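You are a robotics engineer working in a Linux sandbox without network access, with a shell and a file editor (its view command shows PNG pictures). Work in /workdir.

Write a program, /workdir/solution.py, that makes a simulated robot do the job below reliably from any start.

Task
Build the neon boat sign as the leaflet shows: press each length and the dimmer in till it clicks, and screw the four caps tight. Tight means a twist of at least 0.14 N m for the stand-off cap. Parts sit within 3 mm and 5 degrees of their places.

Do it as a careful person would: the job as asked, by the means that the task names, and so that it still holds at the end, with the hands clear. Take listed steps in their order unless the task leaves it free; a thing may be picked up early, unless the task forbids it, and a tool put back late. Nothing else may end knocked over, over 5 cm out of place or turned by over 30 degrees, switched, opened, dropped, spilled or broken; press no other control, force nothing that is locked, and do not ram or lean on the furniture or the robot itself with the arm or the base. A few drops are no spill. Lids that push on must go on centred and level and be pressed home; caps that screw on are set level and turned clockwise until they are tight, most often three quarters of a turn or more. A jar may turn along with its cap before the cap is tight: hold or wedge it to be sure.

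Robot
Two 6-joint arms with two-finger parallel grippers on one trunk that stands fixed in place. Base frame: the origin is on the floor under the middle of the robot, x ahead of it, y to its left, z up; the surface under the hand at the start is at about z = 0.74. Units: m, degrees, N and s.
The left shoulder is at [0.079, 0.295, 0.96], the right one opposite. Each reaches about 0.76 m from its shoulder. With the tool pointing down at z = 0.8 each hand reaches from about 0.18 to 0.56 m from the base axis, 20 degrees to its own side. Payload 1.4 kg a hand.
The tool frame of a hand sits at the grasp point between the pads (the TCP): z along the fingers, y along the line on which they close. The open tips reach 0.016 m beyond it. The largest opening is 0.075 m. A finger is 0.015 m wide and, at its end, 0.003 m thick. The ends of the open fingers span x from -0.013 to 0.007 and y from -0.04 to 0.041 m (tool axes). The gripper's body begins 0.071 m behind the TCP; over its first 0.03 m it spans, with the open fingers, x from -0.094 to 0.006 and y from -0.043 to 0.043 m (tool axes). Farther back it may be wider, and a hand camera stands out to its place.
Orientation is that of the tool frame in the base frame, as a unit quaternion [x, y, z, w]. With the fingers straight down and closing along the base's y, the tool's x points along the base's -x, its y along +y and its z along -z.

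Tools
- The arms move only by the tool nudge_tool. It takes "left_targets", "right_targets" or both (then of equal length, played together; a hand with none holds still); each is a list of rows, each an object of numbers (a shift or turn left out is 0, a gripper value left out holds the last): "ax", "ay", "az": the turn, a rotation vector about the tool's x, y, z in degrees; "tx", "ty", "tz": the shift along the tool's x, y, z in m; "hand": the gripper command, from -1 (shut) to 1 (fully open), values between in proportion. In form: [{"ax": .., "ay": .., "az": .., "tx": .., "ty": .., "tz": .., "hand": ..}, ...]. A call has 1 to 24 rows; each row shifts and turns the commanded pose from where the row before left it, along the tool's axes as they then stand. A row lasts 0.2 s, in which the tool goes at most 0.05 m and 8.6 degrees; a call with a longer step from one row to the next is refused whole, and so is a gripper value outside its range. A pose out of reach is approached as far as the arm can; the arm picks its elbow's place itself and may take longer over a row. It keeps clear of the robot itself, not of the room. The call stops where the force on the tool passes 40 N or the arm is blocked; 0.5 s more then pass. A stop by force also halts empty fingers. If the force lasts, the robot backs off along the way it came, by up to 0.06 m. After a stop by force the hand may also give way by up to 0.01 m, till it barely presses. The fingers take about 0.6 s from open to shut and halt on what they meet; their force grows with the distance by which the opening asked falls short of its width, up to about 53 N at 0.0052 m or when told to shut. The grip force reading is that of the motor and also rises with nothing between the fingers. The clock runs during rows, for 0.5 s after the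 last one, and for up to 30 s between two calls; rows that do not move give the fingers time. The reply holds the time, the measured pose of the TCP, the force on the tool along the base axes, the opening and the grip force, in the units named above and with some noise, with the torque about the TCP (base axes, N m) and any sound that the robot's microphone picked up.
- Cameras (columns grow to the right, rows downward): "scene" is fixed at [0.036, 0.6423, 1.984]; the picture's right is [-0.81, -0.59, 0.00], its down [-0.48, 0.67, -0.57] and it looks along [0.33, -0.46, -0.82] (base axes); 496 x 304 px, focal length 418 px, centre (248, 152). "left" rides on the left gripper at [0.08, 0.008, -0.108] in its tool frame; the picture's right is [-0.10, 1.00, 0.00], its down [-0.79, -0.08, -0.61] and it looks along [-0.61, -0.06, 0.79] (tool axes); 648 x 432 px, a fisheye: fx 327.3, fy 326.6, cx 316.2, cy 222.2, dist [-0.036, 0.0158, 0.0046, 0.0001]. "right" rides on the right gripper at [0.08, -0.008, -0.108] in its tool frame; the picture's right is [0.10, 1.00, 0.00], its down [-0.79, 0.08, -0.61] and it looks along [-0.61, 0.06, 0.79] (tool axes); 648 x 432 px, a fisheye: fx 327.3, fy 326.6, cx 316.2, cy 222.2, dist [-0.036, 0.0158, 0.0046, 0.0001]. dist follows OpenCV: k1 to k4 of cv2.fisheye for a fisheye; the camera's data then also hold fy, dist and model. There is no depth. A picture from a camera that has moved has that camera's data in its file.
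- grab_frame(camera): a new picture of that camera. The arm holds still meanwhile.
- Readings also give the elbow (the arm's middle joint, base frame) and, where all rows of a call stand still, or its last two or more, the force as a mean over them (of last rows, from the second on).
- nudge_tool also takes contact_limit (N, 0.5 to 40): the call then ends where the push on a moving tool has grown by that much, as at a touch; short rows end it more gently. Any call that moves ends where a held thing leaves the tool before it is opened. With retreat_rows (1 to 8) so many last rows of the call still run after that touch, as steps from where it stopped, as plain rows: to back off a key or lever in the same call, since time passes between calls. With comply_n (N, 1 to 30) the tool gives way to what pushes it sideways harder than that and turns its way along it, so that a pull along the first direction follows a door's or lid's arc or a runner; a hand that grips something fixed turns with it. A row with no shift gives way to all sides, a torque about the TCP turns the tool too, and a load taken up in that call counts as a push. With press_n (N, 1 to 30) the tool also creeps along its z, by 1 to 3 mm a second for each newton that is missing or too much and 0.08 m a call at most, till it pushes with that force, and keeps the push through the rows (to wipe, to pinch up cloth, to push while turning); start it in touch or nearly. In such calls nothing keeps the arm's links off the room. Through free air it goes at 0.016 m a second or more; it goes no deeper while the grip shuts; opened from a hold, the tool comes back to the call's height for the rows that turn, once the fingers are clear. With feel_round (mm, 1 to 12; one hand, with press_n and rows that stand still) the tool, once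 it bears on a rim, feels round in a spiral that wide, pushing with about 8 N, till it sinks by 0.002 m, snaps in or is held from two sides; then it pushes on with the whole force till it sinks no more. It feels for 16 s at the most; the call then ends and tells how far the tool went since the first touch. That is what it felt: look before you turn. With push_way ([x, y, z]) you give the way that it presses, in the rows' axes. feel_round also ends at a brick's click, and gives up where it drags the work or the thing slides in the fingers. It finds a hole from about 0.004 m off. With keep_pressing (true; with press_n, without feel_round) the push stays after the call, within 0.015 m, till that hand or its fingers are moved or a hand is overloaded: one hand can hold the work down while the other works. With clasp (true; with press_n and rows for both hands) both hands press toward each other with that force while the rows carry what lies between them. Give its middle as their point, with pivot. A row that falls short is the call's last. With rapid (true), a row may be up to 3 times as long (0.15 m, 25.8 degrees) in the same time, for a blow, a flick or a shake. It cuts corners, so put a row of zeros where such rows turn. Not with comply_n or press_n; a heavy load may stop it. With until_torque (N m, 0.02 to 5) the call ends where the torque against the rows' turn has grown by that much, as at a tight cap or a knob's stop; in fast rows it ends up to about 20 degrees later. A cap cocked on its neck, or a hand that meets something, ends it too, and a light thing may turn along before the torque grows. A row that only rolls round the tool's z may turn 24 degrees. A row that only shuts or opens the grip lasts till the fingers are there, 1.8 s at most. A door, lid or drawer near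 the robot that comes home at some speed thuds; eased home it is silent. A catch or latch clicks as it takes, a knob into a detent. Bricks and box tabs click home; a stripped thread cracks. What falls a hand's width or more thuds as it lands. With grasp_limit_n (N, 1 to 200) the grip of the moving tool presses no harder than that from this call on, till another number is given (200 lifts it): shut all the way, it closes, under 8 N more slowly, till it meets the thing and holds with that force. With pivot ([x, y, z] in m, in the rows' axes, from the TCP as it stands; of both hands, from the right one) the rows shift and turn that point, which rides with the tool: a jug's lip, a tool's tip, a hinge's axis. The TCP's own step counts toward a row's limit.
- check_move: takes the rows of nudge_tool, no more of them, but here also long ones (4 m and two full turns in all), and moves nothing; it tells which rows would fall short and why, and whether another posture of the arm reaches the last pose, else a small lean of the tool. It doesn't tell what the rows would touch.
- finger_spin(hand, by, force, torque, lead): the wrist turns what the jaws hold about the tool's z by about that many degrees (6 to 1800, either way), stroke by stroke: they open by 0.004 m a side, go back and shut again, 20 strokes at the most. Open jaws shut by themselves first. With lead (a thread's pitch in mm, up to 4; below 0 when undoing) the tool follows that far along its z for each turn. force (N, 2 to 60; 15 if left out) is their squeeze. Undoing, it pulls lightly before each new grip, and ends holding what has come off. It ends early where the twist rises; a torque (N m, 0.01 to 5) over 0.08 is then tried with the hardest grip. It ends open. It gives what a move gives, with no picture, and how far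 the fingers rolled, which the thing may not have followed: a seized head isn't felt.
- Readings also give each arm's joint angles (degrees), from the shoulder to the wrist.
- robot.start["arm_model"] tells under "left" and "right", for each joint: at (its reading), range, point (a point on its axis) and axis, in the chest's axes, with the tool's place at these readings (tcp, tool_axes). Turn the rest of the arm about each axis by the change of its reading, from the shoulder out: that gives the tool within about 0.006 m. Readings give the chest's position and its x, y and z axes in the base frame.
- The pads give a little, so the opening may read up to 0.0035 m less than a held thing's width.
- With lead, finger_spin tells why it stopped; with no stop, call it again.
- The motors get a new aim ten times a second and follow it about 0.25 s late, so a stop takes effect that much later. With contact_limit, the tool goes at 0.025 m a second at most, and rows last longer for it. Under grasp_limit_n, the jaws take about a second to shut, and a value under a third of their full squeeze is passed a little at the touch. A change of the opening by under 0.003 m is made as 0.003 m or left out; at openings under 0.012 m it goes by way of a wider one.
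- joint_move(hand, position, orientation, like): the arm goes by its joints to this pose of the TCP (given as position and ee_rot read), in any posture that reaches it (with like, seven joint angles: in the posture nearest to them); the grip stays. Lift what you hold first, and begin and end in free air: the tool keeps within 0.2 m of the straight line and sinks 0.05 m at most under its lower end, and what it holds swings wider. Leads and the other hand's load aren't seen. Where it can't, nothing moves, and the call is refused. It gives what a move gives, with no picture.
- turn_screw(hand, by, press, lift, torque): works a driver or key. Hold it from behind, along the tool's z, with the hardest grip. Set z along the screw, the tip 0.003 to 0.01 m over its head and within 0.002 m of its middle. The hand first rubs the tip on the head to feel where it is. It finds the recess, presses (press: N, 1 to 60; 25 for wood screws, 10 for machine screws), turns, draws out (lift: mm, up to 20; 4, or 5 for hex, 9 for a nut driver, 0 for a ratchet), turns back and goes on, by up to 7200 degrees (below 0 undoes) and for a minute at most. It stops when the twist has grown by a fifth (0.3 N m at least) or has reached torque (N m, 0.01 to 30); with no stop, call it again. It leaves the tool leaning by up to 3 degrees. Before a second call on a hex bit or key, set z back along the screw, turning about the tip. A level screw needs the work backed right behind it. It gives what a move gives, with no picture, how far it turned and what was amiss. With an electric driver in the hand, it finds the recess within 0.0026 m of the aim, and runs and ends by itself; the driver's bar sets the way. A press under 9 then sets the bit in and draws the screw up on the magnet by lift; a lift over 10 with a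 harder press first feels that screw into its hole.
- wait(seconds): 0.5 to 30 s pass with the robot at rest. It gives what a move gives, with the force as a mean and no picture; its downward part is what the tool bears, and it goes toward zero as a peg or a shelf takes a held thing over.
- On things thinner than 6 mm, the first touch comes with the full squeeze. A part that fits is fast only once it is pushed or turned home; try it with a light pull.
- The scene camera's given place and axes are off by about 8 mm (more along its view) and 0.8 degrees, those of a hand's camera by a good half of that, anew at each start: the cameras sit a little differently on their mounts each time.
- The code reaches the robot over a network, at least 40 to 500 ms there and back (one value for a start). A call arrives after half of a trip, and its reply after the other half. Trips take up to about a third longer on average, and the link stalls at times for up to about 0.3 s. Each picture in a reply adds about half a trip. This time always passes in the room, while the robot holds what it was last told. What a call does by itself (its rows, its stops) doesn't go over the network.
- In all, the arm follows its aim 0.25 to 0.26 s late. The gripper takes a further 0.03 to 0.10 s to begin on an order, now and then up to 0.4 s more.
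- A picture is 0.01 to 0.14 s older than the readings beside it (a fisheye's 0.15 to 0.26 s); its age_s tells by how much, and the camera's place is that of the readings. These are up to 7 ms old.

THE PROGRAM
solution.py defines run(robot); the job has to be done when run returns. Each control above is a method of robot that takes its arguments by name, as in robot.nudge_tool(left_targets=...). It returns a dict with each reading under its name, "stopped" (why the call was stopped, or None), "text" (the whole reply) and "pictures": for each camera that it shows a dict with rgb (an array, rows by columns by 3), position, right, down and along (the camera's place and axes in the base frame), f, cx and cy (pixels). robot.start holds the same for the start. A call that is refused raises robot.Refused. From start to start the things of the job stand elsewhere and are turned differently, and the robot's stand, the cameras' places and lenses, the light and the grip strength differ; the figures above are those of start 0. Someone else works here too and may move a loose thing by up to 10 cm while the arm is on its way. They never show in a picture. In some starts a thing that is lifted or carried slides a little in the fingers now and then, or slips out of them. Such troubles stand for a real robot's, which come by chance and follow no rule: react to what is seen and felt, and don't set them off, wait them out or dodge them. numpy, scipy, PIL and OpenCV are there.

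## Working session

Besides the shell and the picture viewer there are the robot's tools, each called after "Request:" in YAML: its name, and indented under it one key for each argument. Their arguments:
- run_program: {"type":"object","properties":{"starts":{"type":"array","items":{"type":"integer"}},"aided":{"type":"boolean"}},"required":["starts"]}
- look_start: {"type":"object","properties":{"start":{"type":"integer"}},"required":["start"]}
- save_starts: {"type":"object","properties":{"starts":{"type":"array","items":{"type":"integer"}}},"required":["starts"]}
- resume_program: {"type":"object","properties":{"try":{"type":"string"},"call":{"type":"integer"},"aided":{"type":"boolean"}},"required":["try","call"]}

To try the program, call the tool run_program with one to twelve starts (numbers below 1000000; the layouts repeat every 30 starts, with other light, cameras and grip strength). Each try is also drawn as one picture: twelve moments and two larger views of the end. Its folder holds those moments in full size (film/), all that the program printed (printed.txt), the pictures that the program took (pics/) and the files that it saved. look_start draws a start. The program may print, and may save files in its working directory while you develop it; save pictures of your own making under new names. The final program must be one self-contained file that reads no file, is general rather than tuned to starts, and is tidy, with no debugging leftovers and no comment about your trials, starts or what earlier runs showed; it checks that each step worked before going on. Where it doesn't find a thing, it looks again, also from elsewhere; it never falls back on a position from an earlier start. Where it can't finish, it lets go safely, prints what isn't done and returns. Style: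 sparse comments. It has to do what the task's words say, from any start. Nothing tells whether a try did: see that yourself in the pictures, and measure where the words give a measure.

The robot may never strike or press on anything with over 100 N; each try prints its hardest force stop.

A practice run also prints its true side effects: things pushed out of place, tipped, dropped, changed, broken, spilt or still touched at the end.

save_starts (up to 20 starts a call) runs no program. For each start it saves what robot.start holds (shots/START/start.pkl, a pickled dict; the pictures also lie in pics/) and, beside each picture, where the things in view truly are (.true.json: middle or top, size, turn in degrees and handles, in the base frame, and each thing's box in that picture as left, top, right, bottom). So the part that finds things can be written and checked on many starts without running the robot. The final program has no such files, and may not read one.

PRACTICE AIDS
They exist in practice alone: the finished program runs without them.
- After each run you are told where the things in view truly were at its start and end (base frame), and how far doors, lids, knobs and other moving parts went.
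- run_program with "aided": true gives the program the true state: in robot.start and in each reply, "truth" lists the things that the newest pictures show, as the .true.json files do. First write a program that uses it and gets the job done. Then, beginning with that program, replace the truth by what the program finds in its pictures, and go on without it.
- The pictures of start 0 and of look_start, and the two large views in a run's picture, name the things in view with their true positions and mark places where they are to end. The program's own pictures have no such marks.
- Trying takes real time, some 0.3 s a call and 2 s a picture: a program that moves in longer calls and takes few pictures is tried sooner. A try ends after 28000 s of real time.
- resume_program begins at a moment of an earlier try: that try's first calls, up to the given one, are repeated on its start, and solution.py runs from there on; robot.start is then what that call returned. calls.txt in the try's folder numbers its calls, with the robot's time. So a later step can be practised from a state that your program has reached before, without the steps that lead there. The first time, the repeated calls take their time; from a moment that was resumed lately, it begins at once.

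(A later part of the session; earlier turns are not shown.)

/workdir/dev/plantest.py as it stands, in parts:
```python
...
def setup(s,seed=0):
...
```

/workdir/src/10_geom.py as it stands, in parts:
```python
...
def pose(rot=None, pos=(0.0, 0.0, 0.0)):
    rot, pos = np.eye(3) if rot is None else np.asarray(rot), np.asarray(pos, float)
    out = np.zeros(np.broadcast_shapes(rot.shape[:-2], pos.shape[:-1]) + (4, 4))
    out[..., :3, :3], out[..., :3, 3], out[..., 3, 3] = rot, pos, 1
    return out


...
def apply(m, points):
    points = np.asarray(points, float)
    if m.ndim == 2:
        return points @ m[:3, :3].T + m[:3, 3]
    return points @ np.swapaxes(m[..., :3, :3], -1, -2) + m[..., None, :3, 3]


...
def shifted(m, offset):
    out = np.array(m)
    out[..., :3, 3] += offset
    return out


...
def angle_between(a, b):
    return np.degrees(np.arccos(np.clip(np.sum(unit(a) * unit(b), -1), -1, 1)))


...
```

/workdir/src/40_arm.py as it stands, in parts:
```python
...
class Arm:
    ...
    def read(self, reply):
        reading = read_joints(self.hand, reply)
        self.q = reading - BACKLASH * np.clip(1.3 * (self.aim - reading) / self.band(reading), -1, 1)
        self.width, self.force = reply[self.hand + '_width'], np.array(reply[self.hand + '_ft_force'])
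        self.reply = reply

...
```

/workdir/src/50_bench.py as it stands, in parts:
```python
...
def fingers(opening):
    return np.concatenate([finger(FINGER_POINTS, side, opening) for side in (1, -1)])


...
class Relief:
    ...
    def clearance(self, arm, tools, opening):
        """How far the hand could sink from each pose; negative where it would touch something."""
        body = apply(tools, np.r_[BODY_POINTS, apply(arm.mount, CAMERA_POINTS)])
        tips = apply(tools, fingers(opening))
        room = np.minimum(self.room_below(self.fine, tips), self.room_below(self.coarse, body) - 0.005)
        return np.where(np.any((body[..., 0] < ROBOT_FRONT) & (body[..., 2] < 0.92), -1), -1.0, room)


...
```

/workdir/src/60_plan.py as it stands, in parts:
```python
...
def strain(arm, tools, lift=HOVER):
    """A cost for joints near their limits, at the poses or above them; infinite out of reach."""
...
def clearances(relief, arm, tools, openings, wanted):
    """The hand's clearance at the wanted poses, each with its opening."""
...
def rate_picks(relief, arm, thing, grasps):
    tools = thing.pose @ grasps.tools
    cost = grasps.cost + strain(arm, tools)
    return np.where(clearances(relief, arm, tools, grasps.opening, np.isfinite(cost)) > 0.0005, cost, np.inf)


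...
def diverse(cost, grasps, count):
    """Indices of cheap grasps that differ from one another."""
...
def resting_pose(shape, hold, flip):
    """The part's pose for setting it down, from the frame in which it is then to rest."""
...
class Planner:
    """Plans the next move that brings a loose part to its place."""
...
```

```bash
cd /workdir && cat src/40_arm.py src/50_bench.py
```

```text
# ---------------------------------------------------------------- the arms

# Joint offsets (degrees), then shift and turn of the arm's root and of its flange.
ERROR_MEAN = np.r_[np.zeros(8), -0.003, 0, -0.014, np.zeros(7)]
ERROR_SPREAD = np.r_[0.4, 0.6, 0.6, 2.5, 2, 0.7, np.array([9, 4, 3]) * MM, np.radians([0.2, 0.5, 0.5]),
                     np.array([8, 5, 7]) * MM, np.radians([0.7, 0.9, 4.5])]
SAG = np.array([0, 0.045, 0.022, 0.254, 0.607, 0])  # degrees per N m
BACKLASH = np.array([0.177, 0.097, 0.035, 0.057, 0.108, 0.066])
STIFFNESS = np.radians([80, 80, 80, 10, 10, 10])  # N m per degree
JITTER = np.array([0.08, 0.18, 0.18, 0.16, 0.1, 0.1])  # how exactly a joint stops, degrees
LOW, HIGH = np.array([-100, -70, -68, -84, -78, -113]), np.array([100, 108, 74, 84, 78, 113])
SUBSETS = grid(*[(0, 1)] * 6)


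def sag(hand, q):
    torque = weight_torque(hand, q)
    return SAG * torque + np.array([0, 0, 0, 0.16, 0, 0]) * np.tanh(torque / 0.1)


def true_tool(hand, errors, sagged):
    root = pose(None, arm_root(hand))
    return root @ twist(errors[6:12]) @ inv(root) @ forward(hand, sagged + errors[:6]) @ twist(errors[12:])


class Arm:
    """One arm: knows its true pose from its calibration, and steers its joints through their friction."""

    def __init__(self, robot, hand):
        self.robot, self.hand = robot, hand
        self.errors, self.mount, self.gain = ERROR_MEAN.copy(), MOUNT[hand], np.ones(3)
        self.aim, self.friction, self.sound = read_joints(hand, robot.start), np.ones(6), ''
        self.read(robot.start)

    def band(self, q):
        """How far a joint's reading trails its aim."""
        load = abs(weight_torque(self.hand, q))
        return self.friction * (np.array([0.33, 0.06, 1.2, 1.22, 1.02, 0.88]) + load * (0, 0.156, 0, 0, 0, 0))

    def read(self, reply):
        reading = read_joints(self.hand, reply)
        self.q = reading - BACKLASH * np.clip(1.3 * (self.aim - reading) / self.band(reading), -1, 1)
        self.width, self.force = reply[self.hand + '_width'], np.array(reply[self.hand + '_ft_force'])
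        self.reply = reply

    def tool_at(self, q):
        return true_tool(self.hand, self.errors, q + sag(self.hand, q))

    @property
    def tool(self):
        return self.tool_at(self.q)

    def sagged_joints(self, tools):
        root = pose(None, arm_root(self.hand))
        nominal = (root @ inv(twist(self.errors[6:12])) @ inv(root)) @ tools @ inv(twist(self.errors[12:]))
        return inverse(self.hand, nominal) - self.errors[:6]

    def joints(self, tools):
        """Joint angles for true tool poses; NaN for those out of reach."""
        sagged = self.sagged_joints(tools)
        q = sagged - sag(self.hand, sagged - sag(self.hand, sagged))
        q[~np.all((q > LOW) & (q < HIGH), -1)] = np.nan
        return q

    def send(self, aims, opening=None, **options):
        """Plays joint aims as rows. A call that is cut short raises Trouble."""
        rows, last = [], self.aim
        for aim in aims:
            for count in range(1, 200):
                poses = forward(self.hand, np.linspace(last, aim, count + 1))
                steps = untwist(inv(poses[:-1]) @ poses[1:])
                if norm(steps[:, :3]).max() < 0.048 and norm(steps[:, 3:]).max() < np.radians(8.4):
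                    break
            rows += [dict(zip(('tx', 'ty', 'tz', 'ax', 'ay', 'az'), map(float, (*s[:3], *np.degrees(s[3:]))))) for s in steps]
            last = aim
        if opening is not None:
            rows[0]['hand'] = float(np.clip(2 * opening / WIDE_OPEN - 1, -1, 1))
        self.aim = last
        for first in range(0, len(rows), 24):
            reply = self.robot.nudge_tool(**{self.hand + '_targets': rows[first:first + 24]}, **options)
            self.sound += reply['text']
            if reply['stopped']:
                self.aim = read_joints(self.hand, reply)
                self.read(reply)
                raise Trouble('the move was stopped: %s' % reply['stopped'])
        self.read(reply)

    def jump(self, q):
        """Moves by an absolute command, which also makes the aim known again."""
        tool, side = forward(self.hand, q), SIDE[self.hand]
        like = [-side * q[0], q[1], 0, q[2] + 90, q[3], side * q[4] + 90, -side * q[5]]
        reply = self.robot.joint_move(hand=self.hand, position=tool[:3, 3].tolist(), like=[float(a) for a in like],
                                      orientation=Rotation.from_matrix(tool[:3, :3]).as_quat().tolist())
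        self.aim = q
        self.read(reply)

    def lead(self, q, way):
        return way * (self.band(q) + BACKLASH)

    def glide(self, path, opening=None, exact=False, **options):
        """Follows joint poses, each joint led by its friction. An exact move takes up the slack first."""
        if np.isnan(path).any():
            raise Trouble('a pose is out of reach')
        aims, last, lead = [], self.q, self.aim - self.q
        for q in path:
            new = np.where(abs(q - last) > 0.06, self.lead(q, np.sign(q - last)), lead)
            if exact and abs(new - lead).max() > 0.6:
                aims.append(last + new)
            aims.append(q + new)
            last, lead, step = q, new, q - last
        self.send(aims + aims[-1:], opening, **options)
        ratio = (np.sign(step) * (self.aim - self.q) - BACKLASH) / self.band(self.q)
        self.friction *= np.where((abs(step) > 2) & (abs(ratio - 1) < 0.5), 0.85 + 0.15 * ratio, 1)

    def slide(self, tool, opening=None, **options):
        """Moves the tool on a straight line."""
        count = int(norm(tool[:3, 3] - self.tool[:3, 3]) / 0.015) + 1
        self.glide(self.joints(blend(self.tool, tool, count)), opening, exact=True, **options)

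    def miss(self, tool):
        error = self.tool
        return np.r_[tool[:3, 3] - error[:3, 3], Rotation.from_matrix(tool[:3, :3] @ error[:3, :3].T).as_rotvec()]

    def correction(self, tool, scales):
        """A small joint move toward the pose, leaving still those joints whose jitter would do more harm than good."""
        jac = np.radians(jacobian(self.hand, self.q)) / scales[:, None]
        miss, parts = self.miss(tool) / scales, jac * SUBSETS[:, None]
        steps = np.linalg.solve(np.swapaxes(parts, 1, 2) @ parts + np.eye(6) * 0.05, (miss @ parts)[..., None])[..., 0]
        costs = norm(steps @ jac.T - miss) ** 2 + SUBSETS @ (norm(jac.T) * JITTER) ** 2
        return steps[costs.argmin()] * SUBSETS[costs.argmin()]

    def aim_for(self, step):
        lead, full = self.aim - self.q, self.lead(self.q, np.sign(step))
        return np.where(step == 0, self.aim, self.q + step + np.where(lead * full > 0.75 * full ** 2, lead, full))

    def settle(self, tool, across=0.0005, height=0.001, degrees=0.6, tries=5):
        """Creeps up on a nearby pose; tells whether it came within the limits."""
        scales = np.r_[across, across, height, np.radians([1.5 * degrees, 1.5 * degrees, degrees])]
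        for _ in range(tries):
            if abs(self.miss(tool) / scales).max() < 1:
                return True
            self.send([self.aim_for(self.correction(tool, scales))] * 2)
        return abs(self.miss(tool) / scales).max() < 2

    def grip(self, opening, **options):
        self.send([self.aim], opening, **options)

    def look(self):
        shot = self.robot.grab_frame(camera=self.hand)['pictures'][self.hand]
        self.gain = table_gain(shot['rgb'], self.gain)
        picture = Picture(shot, self.gain, self.mount, self.width)
        picture.q, picture.hand = self.q, self.hand
        picture.place(self.tool)
        return picture


class Calibration:
    """Finds the arms' errors and the board's place from pictures of the board."""

    def __init__(self, arms):
        self.arms, self.views, self.board = arms, [], None

    def add(self, picture, fit):
        if self.board is None:
            self.board = flat_pose(*fit.pose[:2, 3], BOARD_Z, yaw_of(fit.pose))
        floor = np.diag(np.r_[[0.0003] * 3, np.radians([0.07] * 3)] ** 2)
        weight = np.linalg.cholesky(np.linalg.inv(np.linalg.inv(fit.information + np.eye(6) * 10) + floor)).T
        self.views.append([picture.hand, picture.q + sag(picture.hand, picture.q), inv(fit.pose) @ picture.camera, weight])
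        self.solve(3 if len(self.views) < 20 else 1)

    def move_board(self, board):
        for view in self.views:
            view[2] = inv(board) @ self.board @ view[2]
        self.board = board

    def solve(self, rounds):
        groups = {hand: [np.array(c) for c in zip(*(v[1:] for v in self.views if v[0] == hand))] for hand in self.arms}

        def misses(hand, errors, board):
            q, cameras, weights = groups[hand]
            seen = cameras @ inv(self.arms[hand].mount)
            modelled = inv(flat_pose(*board[:2], BOARD_Z, board[2])) @ true_tool(hand, errors, q)
            spin = Rotation.from_matrix(modelled[:, :3, :3] @ np.swapaxes(seen[:, :3, :3], 1, 2)).as_rotvec()
            return (weights @ np.c_[modelled[:, :3, 3] - seen[:, :3, 3], spin][..., None])[..., 0]

        spread = np.r_[ERROR_SPREAD, ERROR_SPREAD, 0.1, 0.1, 20]
        for _ in range(rounds):
            x = np.concatenate([arm.errors for arm in self.arms.values()] + [self.board[:2, 3], [yaw_of(self.board)]])
            normal, gradient = np.eye(39), (x - np.r_[ERROR_MEAN, ERROR_MEAN, x[36:]]) / spread
            for number, hand in enumerate(self.arms):
                if not groups[hand]:
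                    continue
                own = np.r_[18 * number:18 * number + 18, 36:39]
                values = np.array([misses(hand, v[:18], v[18:]) for v in x[own] + np.r_[[np.zeros(21)], np.diag(spread[own]) * 1e-4]])
                trust = np.repeat(1 / (1 + norm(values[0]) ** 2 / 100), 6)
                jac = (values[1:] - values[0]).reshape(21, -1) / 1e-4
                normal[np.ix_(own, own)] += (jac * trust) @ jac.T
                gradient[own] += (jac * trust) @ values[0].ravel()
            x -= np.linalg.solve(normal, gradient) * spread
            for number, arm in enumerate(self.arms.values()):
                arm.errors = x[18 * number:18 * number + 18]
            self.board = flat_pose(*x[36:38], BOARD_Z, x[38])
# ---------------------------------------------------------------- the bench: what lies where, and where there is room

ROBOT_FRONT = 0.15


def hand_points():
    """Points along a finger's edges, and points on the rest of the hand."""
    front, back = FINGER_RINGS[:3, 1], FINGER_RINGS[:3, 2]
    rails = [*FINGER_RINGS[:3].swapaxes(0, 1), (2 * front + back) / 3, (front + 2 * back) / 3]
    edges = np.concatenate([resample(rail[i:i + 2], step) for rail in rails for i, step in ((0, 0.003), (1, 0.007))])
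    body = [grid(np.linspace(-0.094, 0.008, 7), np.linspace(-0.045, 0.045, 6), (-0.071, -0.105)),
            grid(np.linspace(-0.052, 0.008, 4), (-0.04, 0.04), (-0.05,)),
            grid((-0.085, -0.005), (-0.04, 0.04), (-0.14, -0.2)),
            grid((0.03, 0.05), (-0.01, 0.01), (-0.11,))]
    return edges, np.concatenate(body)


FINGER_POINTS, BODY_POINTS = hand_points()
CAMERA_POINTS = grid((-0.015, 0.015), (-0.015, 0.015), (-0.026, 0.002))


def fingers(opening):
    return np.concatenate([finger(FINGER_POINTS, side, opening) for side in (1, -1)])


def fixtures(place):
    """Footprints, in the part's frame, of the clips, stops or stud at a place."""
    shape = place.shape
    if shape.name == 'cap':
        return [grid((-0.003, 0.003), (-0.003, 0.003), (0,))]
    line, along = shape.line, tangents(shape.line)
    spots = [(line[0] - 0.002 * along[0], along[0], 0.001, 0.004), (line[-1] + 0.002 * along[-1], along[-1], 0.001, 0.004)]
    for clip in place.clips:
        way = along[norm(line[:, :2] - clip).argmin()]
        spots += [(np.r_[clip, 0] + side * (shape.width / 2 + 0.0018) * np.cross(UP, way), way, 0.004, 0.0012) for side in (1, -1)]
    return [at + grid((-long, long), (-wide, wide)) @ np.array([way, np.cross(UP, way)]) for at, way, long, wide in spots]


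class Relief:
    """The heights of all that stands on the table, a millimetre to the cell."""

    def __init__(self, bench, without=None):
        self.fine = cv2.resize(bench.clutter(), None, fx=3, fy=3, interpolation=cv2.INTER_NEAREST)
        layers = [(BOARD_Z, apply(bench.board, grid(*np.outer(BOARD_HALF, (-1, 1)), (0,))))]
        solids = [(t.pose, t.shape) for t in bench.things if t is not without]
        for place in bench.places:
            seat = bench.board @ place.seat
            layers += [(BOARD_Z + CLIP_HEIGHT, apply(seat, outline)) for outline in fixtures(place)]
            solids += [(seat, place.shape)] * (place.state != 'empty')
        for frame, shape in solids:
            rings = apply(frame, shape.rings)
            layers += [(rings[..., 2].max(), np.concatenate(pair)) for pair in zip(rings, rings[1:])]
        for top, outline in sorted(layers, key=lambda layer: layer[0]):
            cv2.fillConvexPoly(self.fine, cv2.convexHull(self.cells(outline)), float(top))
        self.fine = cv2.dilate(self.fine, np.ones((3, 3), np.uint8))
        self.coarse = cv2.dilate(self.fine, np.ones((19, 19), np.uint8))

    def cells(self, points):
        cells = np.rint((points[..., :2] - (TABLE[:2, 3] - TABLE_HALF)) / MM + 1).astype(np.int32)
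        return np.clip(cells, 0, np.array(self.fine.shape[::-1], np.int32) - 1)

    def room_below(self, layer, points):
        cells = self.cells(points)
        return (points[..., 2] - layer[cells[..., 1], cells[..., 0]]).min(-1)

    def clearance(self, arm, tools, opening):
        """How far the hand could sink from each pose; negative where it would touch something."""
        body = apply(tools, np.r_[BODY_POINTS, apply(arm.mount, CAMERA_POINTS)])
        tips = apply(tools, fingers(opening))
        room = np.minimum(self.room_below(self.fine, tips), self.room_below(self.coarse, body) - 0.005)
        return np.where(np.any((body[..., 0] < ROBOT_FRONT) & (body[..., 2] < 0.92), -1), -1.0, room)


class Bench:
    def __init__(self, calibration):
        self.calibration, self.places, self.things = calibration, make_places(), []
        self.cells = apply(TABLE, plane_points(TABLE_HALF, CELL))
        self.bare, self.open, self.pale = (np.zeros(self.cells.shape[:2], bool) for _ in range(3))

    @property
    def board(self):
        return self.calibration.board

    def off_board(self, points):
        return (abs(apply(inv(self.board), points)[..., :2]) - BOARD_HALF).max(-1)

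    def near_things(self, radius, without=None):
        near = np.zeros(self.bare.shape, np.uint8)
        for thing in self.things:
            if thing is not without:
                line = np.rint((apply(inv(TABLE) @ thing.pose, thing.shape.line)[:, :2] + TABLE_HALF) / CELL).astype(np.int32)
                cv2.polylines(near, [np.r_[line, line[-1:]]], False, 1, int((2 * radius + thing.shape.width) / CELL))
        return near > 0

    def note(self, picture):
        """Takes in what a picture shows of the table and of the parts on it."""
        at, clear = top_view(picture, 0)
        bare, floor, pale = (sample(picture.mask(colour), at) * clear > 0.9 for colour in ('table', 'floor', 'grey'))
        self.bare, self.open, self.pale = self.bare | bare, self.open | bare | floor, self.pale | pale
        self.things = [t for t in self.things if not is_gone(picture, t)]
        for new in find_parts(picture, list({p.shape: 0 for p in self.places}), self.off_board(self.cells) < 0.003):
            same = [t for t in self.things if overlap(t, new)]
            if all(new.distance < t.distance + 0.03 for t in same):
                self.things = [t for t in self.things if t not in same] + [new]

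    def clutter(self):
        """Heights for what is neither table nor part: small things are low, large ones may be tall."""
        unknown = np.uint8(~self.open & ~self.near_things(0.02) & (self.off_board(self.cells) > 0.035))
        unknown &= cv2.dilate(np.uint8(self.pale & ~self.open), disc(10))
        large = cv2.dilate(cv2.morphologyEx(unknown, cv2.MORPH_OPEN, disc(8)), disc(8)) & unknown & (self.cells[..., 0] > 0.55)
        return np.float32(TABLE_Z + 0.02 * cv2.morphologyEx(unknown, cv2.MORPH_OPEN, disc(1)) + 0.25 * large)

    def elbow_room(self, thing):
        """For each cell, the distance to anything but bare table."""
        free = (self.bare | self.near_things(0.006)) & ~self.near_things(0.003, thing) & (self.off_board(self.cells) > 0)
        return cv2.distanceTransform(cv2.morphologyEx(np.uint8(free), cv2.MORPH_CLOSE, disc(1)), cv2.DIST_L2, 3) * CELL


def is_gone(picture, thing):
    at = picture.pixels(thing.pose, thing.shape.line[None] + 0.008 * UP)
    near = norm(thing.pose[:3, 3] - picture.camera[:3, 3]) < max(thing.distance + 0.05, 0.3)
    return near and (sample(cv2.erode(picture.mask('table'), disc(4)) * picture.clear, at) > 0.9).mean() > 0.4


def overlap(a, b):
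    return norm(apply(a.pose, a.shape.line)[:, None] - apply(b.pose, b.shape.line)).min() < 0.011
```

```bash
cd /workdir && cat src/60_plan.py dev/plantest.py dev/load.py dev/truth.py
```

```text
# ---------------------------------------------------------------- planning grasps

PITCHES = (-30, -15, 0, 12, 24, 33, 41, 47, 52)
PAD = np.array([(x, 0, z) for x, z in grid(np.arange(-20, 6.5, 0.5), np.arange(0, 16.1, 0.5)) if x > -4.5 - 0.9 * (16 - z)]) * MM
GAP = 0.0045  # between an open finger and the part
HOVER = 0.04
FLIP_ROLL = 58


class Grasps:
    """Tool poses in a part's frame, with the opening that they need and a cost."""

    def __init__(self, shape, rolls=(0,), skews=(0,)):
        if len(shape.line) == 1:
            sites, headings, skews = np.zeros((1, 3)), np.zeros(1), np.arange(0, 180, 12)
        else:
            line = resample(shape.line, 0.002)
            picks = np.unique(np.linspace(2, len(line) - 3, min(len(line) - 4, 25)).round().astype(int))
            sites, headings = line[picks], np.degrees(np.arctan2(*tangents(line)[picks, 1::-1].T))
        tips = (0.003, 0.0105) if shape.name == 'dimmer' else (0.003,)
        site, about, pitch, roll, skew, tip = grid(range(len(sites)), (0, 180), PITCHES, rolls, skews, tips).T
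        site, slant = site.astype(int), np.sin(np.radians(abs(roll)))
        rolled = turn(2, headings[site] + skew) @ turn(0, roll) @ turn(2, about)
        skew = skew * (len(shape.line) > 1)
        self.opening = (shape.width + 0.011 * np.sin(np.radians(abs(skew)))) / np.cos(np.radians(skew)) + 2 * GAP
        tip = np.maximum(tip, 0.0012 + ((self.opening - shape.width) / 2 + 0.0027) * slant)
        middles = {}
        for angle in PITCHES:
            pad = PAD @ (turn(1, -angle) @ DOWN).T
            middles[angle] = pad[pad[:, 2] < pad[:, 2].min() + 0.0065, 0].mean(), pad[:, 2].min()
        ahead, lowest = np.array([middles[angle] for angle in pitch]).T
        rise = (tip + shape.width / 2 * slant - 0.007) / np.cos(np.radians(roll)) - lowest
        position = sites[site] + 0.007 * UP + (rolled @ np.c_[-ahead, 0 * rise, rise][..., None])[..., 0]
        self.tools = pose(rolled @ turn(1, -pitch) @ DOWN, position)
        self.sites = sites[site]
        off_centre = norm(self.sites - shape.line.mean(0))
        self.cost = (((pitch - 5) / 38) ** 2 + 2 * (pitch > 50) + (skew / 14) ** 2 + (off_centre / 0.06) ** 2
                     + grip_flaws(shape, self.sites))
        self.rolls = roll


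def grip_flaws(shape, sites):
    """Costs for gripping in a tight bend or at the very end."""
    if len(shape.line) == 1:
        return 0
    line = resample(shape.line, 0.002)
    near = norm(sites[:, None] - line) < 0.008
    along = tangents(line)
    bend = np.array([angle_between(along[n][0], along[n][-1]) for n in near])
    return (bend / 40) ** 2 + 0.25 * (8 - near.sum(1)).clip(0) ** 1.5


grasps_for = functools.cache(Grasps)


def strain(arm, tools, lift=HOVER):
    """A cost for joints near their limits, at the poses or above them; infinite out of reach."""
    cost = 0
    for q in (arm.sagged_joints(tools), arm.sagged_joints(shifted(tools, lift * UP))):
        margin = np.nan_to_num(np.minimum(q - LOW, HIGH - q), nan=-1)
        near = np.sum((1 - margin / (12, 12, 22, 12, 12, 12)).clip(0) ** 2, -1)
        cost = np.maximum(cost, np.where(margin.min(-1) > 3, 4 * near + (q[..., 5] / 130) ** 2, np.inf))
    return cost


def clearances(relief, arm, tools, openings, wanted):
    """The hand's clearance at the wanted poses, each with its opening."""
    room = np.full(wanted.shape, -1.0)
    openings = np.broadcast_to(openings, wanted.shape)
    for opening in np.unique(openings[wanted]):
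        chosen = wanted & (openings == opening)
        room[chosen] = relief.clearance(arm, tools[chosen], opening)
    return room


def rate_picks(relief, arm, thing, grasps):
    tools = thing.pose @ grasps.tools
    cost = grasps.cost + strain(arm, tools)
    return np.where(clearances(relief, arm, tools, grasps.opening, np.isfinite(cost)) > 0.0005, cost, np.inf)


def rate_seats(bench, relief, arm, place, holds):
    """For tool poses in the part's frame: the cost of seating it, the part's pose there, and how far short of home it stays."""
    shape = place.shape
    turns = np.arange(0, 360, 12) if shape.name == 'cap' else shape.turns
    yaw, lean = grid(turns, (0, -5, 5, -10, 10, -15, 15) if shape.on_side else (0,)).T
    seats = bench.board @ place.seat @ pose(turn(2, yaw) @ turn(0, lean), np.outer(0.006 * np.sin(np.radians(abs(lean))), UP))
    tools = seats @ holds[:, None]
    cost = strain(arm, tools) + 0.8 * (lean != 0) + (lean / 9) ** 2
    room = np.minimum(*(clearances(relief, arm, tools, shape.width + gap, np.isfinite(cost)) for gap in (0, 0.006)))
    short = (0.0008 - room).clip(0)
    cost = np.where(short < 0.0075, cost + 1.5 * (short > 0), np.inf)
    best = cost.argmin(1)
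    rows = np.arange(len(holds))
    return cost[rows, best], seats[best], short[rows, best]


def lever(place, sites):
    """How far a grip lies from the line between the clips."""
    if not len(place.clips):
        return 0
    return norm(sites[:, None, :2] - np.linspace(place.clips[0], place.clips[-1], 7)[2:-2]).min(1)


def diverse(cost, grasps, count):
    """Indices of cheap grasps that differ from one another."""
    chosen, cost = [], cost.copy()
    while len(chosen) < count and np.isfinite(cost.min()):
        chosen.append(cost.argmin())
        alike = np.einsum('ij,nij->n', grasps.tools[chosen[-1], :3, :3], grasps.tools[:, :3, :3]) > 2.9
        cost[alike] += 1.5
        cost[chosen[-1]] = np.inf
    return chosen


def resting_pose(shape, hold, flip):
    """The part's pose for setting it down, from the frame in which it is then to rest."""
    rest = np.eye(4)
    if flip:
        down = (inv(shape.to_upright) @ hold)[:3, 2]
        lean = np.degrees(np.arctan2(down[1], -down[2]))
        rest = pose(turn(0, np.sign(lean) * FLIP_ROLL - lean)) @ inv(shape.to_upright)
    points = np.r_[apply(rest, shape.points), apply(rest @ hold, fingers(shape.width + 0.003))]
    return shifted(rest, -points[:, 2].min() * UP)


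class Move:
    """One pick and one put: onto the board where there is no spot, else onto that spot of the table."""

    def __init__(self, cost, arm, thing, grasps, index, spot=None, flip=False):
        self.cost, self.arm, self.thing, self.spot, self.flip = cost, arm, thing, spot, flip
        self.hold, self.opening = grasps.tools[index], grasps.opening[index]


class Planner:
    """Plans the next move that brings a loose part to its place."""

    def __init__(self, bench, arms, thing, place):
        self.bench, self.arms, self.thing, self.place = bench, arms, thing, place
        self.relief = Relief(bench)
        self.final = grasps_for(place.shape)
        self.seat_costs = {arm: self.seating(arm) for arm in arms}

    def seating(self, arm):
        if self.place.shape.name == 'cap':
            tilts, index = np.unique(self.final.tools[:, 2, 2].round(4), return_inverse=True)
            firsts = [np.flatnonzero(index == i)[0] for i in range(len(tilts))]
            return rate_seats(self.bench, self.relief, arm, self.place, self.final.tools[firsts])[0][index]
        cost = rate_seats(self.bench, self.relief, arm, self.place, self.final.tools)[0]
        return cost + (lever(self.place, self.final.sites) / 0.025) ** 2

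    def best(self):
        direct = self.direct()
        floor = min((self.final.cost + cost).min() for cost in self.seat_costs.values())
        if direct and direct.cost < floor + 3.5:
            return direct
        hop = self.hop(True)
        return min((m for m in (direct, hop) if m), key=lambda m: m.cost, default=None) or self.hop(False)

    def direct(self):
        moves = []
        for arm in self.arms if self.thing.shape is self.place.shape else ():
            cost = rate_picks(self.relief, arm, self.thing, self.final) + self.seat_costs[arm]
            moves += [Move(cost.min(), arm, self.thing, self.final, cost.argmin())] * bool(np.isfinite(cost.min()))
        return min(moves, key=lambda m: m.cost, default=None)

    def spots(self):
        """Poses on the table with room around the part, and a cost for those with little."""
        room, shape = self.bench.elbow_room(self.thing), self.place.shape
        cells = np.argwhere(room[::8, ::8] > 0.02)[:, ::-1] * 8
        yaws = [0] if shape.name == 'cap' else np.arange(0, 360, 30)
        at, yaw = np.repeat(cells * CELL - TABLE_HALF, len(yaws), 0), np.tile(yaws, len(cells))
        local = flat_pose(*at.T, 0, yaw)
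        line = np.rint((apply(local, shape.line)[..., :2] + TABLE_HALF) / CELL).astype(int)
        least = room[line[..., 1].clip(0, room.shape[0] - 1), line[..., 0].clip(0, room.shape[1] - 1)].min(1) - shape.width / 2
        keep = (least > 0.016) & (local[:, 0, 3] + TABLE[0, 3] < 0.68)
        return TABLE @ local[keep], (0.05 - least[keep]).clip(0) ** 2 * 1200

    def hop(self, last):
        """A move on the table: the last one before seating, or else one toward a handier spot."""
        shape, (spots, crowded) = self.thing.shape, self.spots()
        lying = shape is not self.place.shape
        finals = [(arm, i) for arm in self.arms for i in diverse(self.final.cost + self.seat_costs[arm], self.final, 4)]
        if not finals or not len(spots):
            return None
        if last:
            after = np.array([self.final.cost[i] + self.seat_costs[arm][i] + strain(arm, spots @ self.final.tools[i])
                              for arm, i in finals])
        else:
            root = arm_root(min(finals, key=lambda f: self.seat_costs[f[0]][f[1]])[0].hand)
            after = (abs(norm(spots[:, :2, 3] - root[:2]) - 0.36)[None] / 0.05) ** 1.5
        worth = after.min(0) + crowded + 2 * norm(spots[:, :2, 3] - self.thing.pose[:2, 3])
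        order = np.argsort(worth)[:np.isfinite(worth).sum()]
        spots, worth, follow = spots[order], worth[order], after.argmin(0)[order]
        emptied = Relief(self.bench, self.thing)
        kinds = [(True, (14, 7), (0,))] * lying + [(False, (0, -10, 10, -20, 20), (0, -16, 16, -30, 30))] * (not (lying and last))
        for flip, rolls, skews in kinds:
            grasps, options = grasps_for(shape, rolls, skews), []
            for arm in self.arms:
                picks = rate_picks(self.relief, arm, self.thing, grasps) + ((grasps.rolls - rolls[0]) / 9) ** 2
                for index in diverse(picks, grasps, 4):
                    hold = resting_pose(shape, grasps.tools[index], flip) @ grasps.tools[index]
                    cost = picks[index] + worth + strain(arm, spots @ hold)
                    options += [(cost[s], arm, index, hold, s) for s in np.argsort(cost)[:150] if np.isfinite(cost[s])]
            for cost, arm, index, hold, s in sorted(options, key=lambda o: o[0]):
                checks = [(arm, hold)] + [(a, self.final.tools[i]) for a, i in finals[follow[s]:follow[s] + last]]
                if all(emptied.clearance(a, shifted(spots[s] @ h, MM * UP), shape.width + 0.01) > 0 for a, h in checks):
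                    return Move(cost + 2.5, arm, self.thing, grasps, index, spots[s], flip)
        return None
exec(open('/workdir/dev/load.py').read());exec(open('/workdir/dev/truth.py').read())
class R: pass
def setup(s,seed=0):
    r=R();r.start=pickle.load(open(f'/workdir/shots/{s}/start.pkl','rb'))
    arms={h:Arm(r,h) for h in SIDE};cal=Calibration(arms);th=things(s);b=[t for t in th if 'board' in t['name']][0]
    cal.board=flat_pose(*b['centre'][:2],BOARD_Z,b['yaw']);bench=Bench(cal);rng=np.random.default_rng(s+seed)
    sh={p.shape.name:p.shape for p in bench.places}
    for t in th:
        n=t['name'].replace('neon ','')
        if n not in sh: continue
        k=sh[n];yaw=t['yaw']+(90 if n in('mast','dimmer') else 0)
        if t['tilt']>45: k=k.on_side;yaw+=180*rng.integers(2)
        mid=(k.points.max(0)+k.points.min(0))/2*[1,1,0]
        bench.things.append(Thing(k,flat_pose(*t['centre'][:2],TABLE_Z,yaw)@pose(None,-mid),.3))
    c=bench.cells;near=min(apply(t.pose,t.shape.points)[:,0].min() for t in bench.things)-.015
    near=min(near,apply(cal.board,grid((-.18,.18),(-.135,.135),(0,)))[:,0].min()-.02)
    leaf=(c[...,0]>b['centre'][0]+.24)&(abs(c[...,1]-b['centre'][1]-.03)<.17)&~bench.near_things(.03)
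    bench.bare=(c[...,0]>near)&(abs(c[...,1]-b['centre'][1])<.62)&~leaf;bench.open=~leaf;bench.pale=leaf
    while sum(t.shape.name=='cap' for t in bench.things)<4:
        p=np.array([rng.uniform(near+.03,.72),rng.uniform(-.65,-.1),TABLE_Z])
        if norm(p[:2]-[.06,-.3])<.69 and bench.off_board(p)>.03 and min(norm(apply(t.pose,t.shape.line)-p).min() for t in bench.things)>.04 and not(p[0]>b['centre'][0]+.2 and abs(p[1]-b['centre'][1]-.03)<.2):
            bench.things.append(Thing(sh['cap'],pose(None,p),.3))
    return bench,list(arms.values())
if __name__=='__main__':
  for s in map(int,sys.argv[1:]):
    bench,arms=setup(s);out=[];t0=time.time();n=0
    for place in bench.places:
        th=[t for t in bench.things if t.shape.upright is place.shape]
        th=min(th,key=lambda t:norm(t.pose[:3,3]-(bench.board@place.seat)[:3,3]));o=''
        for k in range(5):
            pl=Planner(bench,arms,th,place);m=pl.best();n+=1
            if m is None: o+='NONE' if any(np.isfinite(c).any() for c in pl.seat_costs.values()) else 'NOSEAT';break
            h=m.arm.hand[0]
            if m.spot is None:
                c,seat,short=rate_seats(bench,pl.relief,m.arm,place,m.hold[None]);lean=angle_between(seat[0,:3,2],UP)
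                o+='%s%.0f'%(h,m.cost)+('s'*int(short[0]>0))+('/%.0f'%lean if lean>1 else '');break
            o+=h+('F' if m.flip else 'M')+('%.0f'%m.cost if m.cost>9 else '')+'>';th.pose=m.spot
            if m.flip: th.shape=th.shape.upright
        else: o+='LOOP'
        bench.things.remove(th);place.state='seated';out.append(place.shape.name[:4]+':'+o)
    print(s,n,'%.0fs'%(time.time()-t0),' '.join(out),flush=True)
import glob,pickle,time,sys,json
for _f in sorted(glob.glob('/workdir/src/*.py')):
    exec(compile(open(_f).read(),_f,'exec'))
np.set_printoptions(precision=3,suppress=True,linewidth=200)
def draw(picture,frame,shape,im,col=(255,0,255),sc=1):
    pts,_,_=shape.outline(apply(inv(frame),picture.camera[:3,3]))
    for u in picture.pixels(frame,pts): cv2.circle(im,tuple(int(round(c*16)) for c in (u+.5)*sc-.5),12,col,-1,cv2.LINE_AA,4)
import json,numpy as np
def things(s):
    out={}
    for c in ('scene','left','right'):
        for t in json.load(open(f'/workdir/shots/{s}/pics/000_{c}.true.json'))['things']:
            out[(t['name'],tuple(t['centre']))]=t
    return list(out.values())
```

View /workdir/start0/pics/000_scene.png

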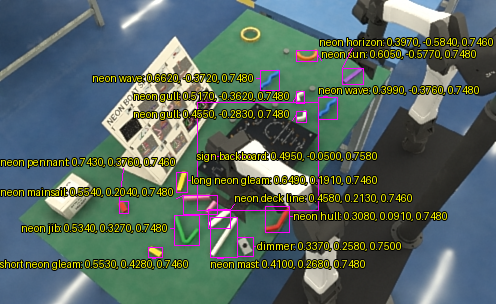

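```bash
cd /workdir && ls; ls runs; ls runs/006_start0; python3 dev/plantest.py 0; cat solution.py | head -50
```

```text
dev
pics
runs
shots
solution.py
src
start0
tmp
002_start1
004_start0
005_start0
005_start2
005_start9
006_start0
006_start17
006_start19
006_start22
006_start3
006_start4
006_start6
006_start8
calls.txt
film
film.png
log.pkl
pics
printed.txt
solution.py
0 42 37s wave:r0 wave:rM>r1 hull:r0 deck:lM>lM>lM>lM>lM>LOOP mast:l1 penn:lM>lM>lM>lM>lM>LOOP jib:l1 main:l3 hori:rM>rM>rM>rM>rM>LOOP sun:rM>r1 long:lM>lM>lM>lM>lM>LOOP shor:lM>lM>lM>lM>lM>LOOP gull:r3s gull:r4s dimm:l0 cap:r0 cap:r1 cap:r0 cap:rM>l1
import numpy as np, cv2, pickle, time
from scipy.spatial.transform import Rotation as Rot
np.set_printoptions(precision=4,suppress=True,linewidth=200)
def T(R,p):
    M=np.eye(4);M[:3,:3]=R;M[:3,3]=p;return M
def rv(v): return Rot.from_rotvec(v).as_matrix()
def rx(a): return rv([np.radians(a),0,0])
def ry(a): return rv([0,np.radians(a),0])
def rz(a): return rv([0,0,np.radians(a)])
DOWN=np.diag([-1.,1,-1])
SIDE={'left':1,'right':-1}
R0=np.array([[0,0,1.],[0,1,0],[-1,0,0]])
def fk(hand,q):
    M=T(rz(q[0]),[0.06,0.3*SIDE[hand],0.96])@T(ry(q[1]),[0.02,0,0])@T(ry(q[2]),[0,0,0.264])@T(ry(q[3]),[0.245,0,0.06])@T(rz(q[4]),[0.0741,0,0])@T(rx(q[5]),[0,0,0])
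    return M@T(R0,[0.1663,0,-0.044])
def ik(hand,M):
    R=M[:3,:3];W=M[:3,3]-0.1663*R[:,2]-0.044*R[:,0]-np.array([0.06,0.3*SIDE[hand],0.96])
    q1=np.arctan2(W[1],W[0]);r=np.hypot(W[0],W[1])-0.02
    A=rv([0,0,-q1])@R
    q5=np.arcsin(np.clip(A[1,2],-1,1));pitch=np.arctan2(-A[2,2],A[0,2])
    B=rv([0,0,-q5])@rv([0,-pitch,0])@A
    q6=np.arctan2(B[2,1],B[1,1])
    u=r-0.0741*np.cos(pitch);v=W[2]+0.0741*np.sin(pitch)
    a,b=0.264,np.hypot(0.245,0.06);d=np.hypot(u,v)
    if d>a+b: return None
    q2=np.arctan2(u,v)-np.arccos((a*a+d*d-b*b)/(2*a*d))
    q3=np.pi/2-np.arccos((a*a+b*b-d*d)/(2*a*b))+np.arctan2(0.06,0.245)
    return np.degrees([q1,q2,q3,pitch-q2-q3,q5,q6])
def qread(hand,rep):
    j=rep[hand+'_joint angles'];s=SIDE[hand]
    return np.array([-s*j[0],j[1],j[3]-90,j[4],s*(j[5]-90),-s*j[6]])
def ok(q): return q is not None and -68<q[2]<75 and abs(q[3])<84 and abs(q[4])<80 and abs(q[5])<113 and -80<q[1]<110
LOG=[]
class Arm:
    def __init__(s,robot,hand):
        s.r=robot;s.h=hand;s.last=robot.start;s.cmd=s.meas()
    def meas(s,rep=None):
        rep=rep or s.last
        return T(Rot.from_quat(rep[s.h+'_ee_rot']).as_matrix(),rep[s.h+'_position'])
    def rows(s,poses,hand=None):
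        out=[];cur=s.cmd
        for nx in poses:
            t=cur[:3,:3].T@(nx[:3,3]-cur[:3,3]);a=np.degrees(Rot.from_matrix(cur[:3,:3].T@nx[:3,:3]).as_rotvec())
            row={k:float(v) for k,v in zip(('tx','ty','tz','ax','ay','az'),(*t,*a))}
            if hand is not None: row['hand']=hand
            out.append(row);cur=nx
        return out
    def play(s,poses,hand=None,tag='',**kw):
        rows=s.rows(poses,hand)
        for i in range(0,len(rows),24):
```

```bash
cd /workdir && cat > tmp/dbg.py <<'E'
__name__='x'
exec(open('dev/plantest.py').read())
bench,arms=setup(0)
place=bench.places[3];th=[t for t in bench.things if t.shape.upright is place.shape][0]
pl=Planner(bench,arms,th,place)
g=grasps_for(th.shape,(14,7),(0,))
for arm in arms:
    tools=th.pose@g.tools
    st=strain(arm,tools);cl=clearances(pl.relief,arm,tools,g.opening,np.isfinite(st))
    print(arm.hand,len(st),np.isfinite(st).sum(),cl.max())
    p=rate_picks(pl.relief,arm,th,g)
    spots,cr=pl.spots()
    for i in diverse(p,g,4):
        rest=resting_pose(th.shape,g.tools[i],True);hold=rest@g.tools[i]
        print(g.rolls[i],hold[:3,2],hold[:3,3],np.isfinite(strain(arm,spots@hold)).sum(),len(spots),angle_between((rest@th.shape.to_upright)[:3,2],UP))
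        print(apply(hold,fingers(.025))[:,2].min(),apply(hold,BODY_POINTS)[:,2].min())
E
python3 tmp/dbg.py
```

```text
left 900 738 0.002122531190739796
7.0 [ 0.    -0.848 -0.53 ] [0.001 0.009 0.018] 247 1680 25.000000000000004
-0.002968168336547495 0.010974910318164673
7.0 [ 0.    -0.848 -0.53 ] [-0.001  0.009  0.018] 218 1680 25.000000000000004
-0.002968168336547495 0.01097491031816468
7.0 [-0.407 -0.775 -0.484] [0.004 0.01  0.019] 307 1680 25.000000000000004
-0.002968168336547495 0.007606330972555024
7.0 [ 0.407 -0.775 -0.484] [-0.004  0.01   0.019] 225 1680 25.000000000000004
-0.002968168336547495 0.007606330972555021
right 900 75 -0.00025639477166982793
```

```bash
cd /workdir && python3 - <<'E'
import re
p='src/60_plan.py';s=open(p).read()
s=s.replace("""                if all(emptied.clearance(a, shifted(spots[s] @ h, MM * UP), shape.width + 0.01) > 0 for a, h in checks):""",
"""                if all(emptied.clearance(a, shifted(spots[s] @ h, (1 + 5 * abs(h[2, 1])) * MM * UP), shape.width + 0.01) > 0
                       for a, h in checks):""")
open(p,'w').write(s)
E
(python3 dev/plantest.py 0 1 2 3 4 5 > tmp/p1.txt &  python3 dev/plantest.py 6 7 8 9 10 11 > tmp/p2.txt; wait); cat tmp/p1.txt tmp/p2.txt; head -12 runs/006_start0/calls.txt; cat runs/006_start0/printed.txt | head -20
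```

```text
0 29 9s wave:r0 wave:rM>r1 hull:r0 deck:lF>l0 mast:l1 penn:lM>rF>r5/10 jib:l1 main:l3 hori:rF>r0 sun:rM>r1 long:lM>lF>l1 shor:lF>l1 gull:r3s gull:r4s dimm:l0 cap:r0 cap:r1 cap:r0 cap:rM>l1
1 25 6s wave:r0 wave:r0 hull:l2 deck:lF>l1 mast:rF>r0 penn:lF>r1 jib:r1 main:r1 hori:rF>r0 sun:r4 long:lF>l0 shor:lF>l1 gull:r2s gull:r4s dimm:r2 cap:r0 cap:r0 cap:r1 cap:r0
2 25 6s wave:r0 wave:r0 hull:lM>l1 deck:lF>l0 mast:l0 penn:lF>l2 jib:l1 main:l1 hori:rF>r0 sun:r2 long:lF>l0 shor:lF>l1 gull:r2s gull:r2s dimm:l0 cap:r0 cap:r0 cap:r0 cap:r1
3 24 8s wave:r3s wave:r0 hull:r0 deck:lF>l0 mast:r0 penn:lF>r2 jib:l4 main:r1 hori:rF>r0 sun:r1 long:lF>r1 shor:lF>r1 gull:r2s gull:r2s dimm:l1 cap:r0 cap:r1 cap:r0 cap:r1
4 25 8s wave:r0 wave:r0 hull:l0 deck:lF>l0 mast:l1 penn:lF>r4/10 jib:l2 main:l3 hori:rF>r0 sun:r4 long:lF>l1 shor:lF>l1 gull:r3s gull:r2s dimm:l0 cap:r0 cap:r1 cap:r0 cap:rM>l1
5 26 10s wave:r0 wave:r2 hull:r1 deck:lF>l0 mast:l1 penn:lF>r1 jib:lM>r1 main:l1 hori:rF>r0 sun:r4s long:lF>l0 shor:lF>l1 gull:r2s gull:rM>r2s dimm:l2 cap:r3 cap:r0 cap:r1 cap:r0
6 27 7s wave:r1 wave:r1 hull:l1 deck:rF>r0 mast:lF>l0 penn:lF>l2 jib:l2 main:l2 hori:rF>r0 sun:r3 long:lF>l0 shor:lM>lF>l1 gull:r2s gull:r2s dimm:l0 cap:r0 cap:r1 cap:r0 cap:rM17>l0
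7 27 6s wave:r0 wave:r1 hull:l0 deck:rF>r0 mast:lF>l0 penn:lF9>l6/15 jib:l1 main:l3 hori:rF>r0 sun:r1 long:lF>l1 shor:lF>l1 gull:rM>r2s gull:r3s dimm:l1 cap:r0 cap:r1 cap:r0 cap:rM>l1
8 26 7s wave:r1 wave:r1 hull:r0 deck:lF>l0 mast:lF>l0 penn:lF>r1 jib:l1 main:r1 hori:rF>r0 sun:r1 long:lF>l1 shor:lF>l1 gull:r2s gull:rM>r2s dimm:l0 cap:r0 cap:r0 cap:r1 cap:r1
9 26 10s wave:l1 wave:r0 hull:lM>l1 deck:lF>l0 mast:lF>l0 penn:rF>r1 jib:l1 main:l1 hori:rF>r0 sun:r1 long:lF>l0 shor:lF>l1 gull:r2s gull:r3s dimm:l0 cap:r1 cap:r0 cap:r0 cap:r1
10 26 10s wave:r0 wave:rM>r1 hull:r0 deck:lF>l0 mast:r0 penn:lF>r4/10 jib:l1 main:lM>r1 hori:rF>r0 sun:r1 long:lF>r1 shor:lF>r1 gull:r4s gull:r2s dimm:l1 cap:r0 cap:r1 cap:r1 cap:r1
11 26 8s wave:l0 wave:r1 hull:l0 deck:lF>l0 mast:lF>l0 penn:NOSEAT jib:l4 main:l4 hori:rF>r0 sun:r1 long:lF>r0 shor:lF>l1 gull:r4s gull:rM>r2s dimm:l1 cap:r0 cap:r1 cap:r1 cap:rM>l1
1 1.9 s nudge_tool
2 3.4 s nudge_tool
3 3.7 s grab_frame
4 5.5 s nudge_tool
5 5.9 s grab_frame
6 7.7 s nudge_tool
7 8.0 s grab_frame
8 9.9 s nudge_tool
9 10.2 s grab_frame
10 12.0 s nudge_tool
11 12.3 s grab_frame
12 14.2 s nudge_tool
175.5792727470398
```

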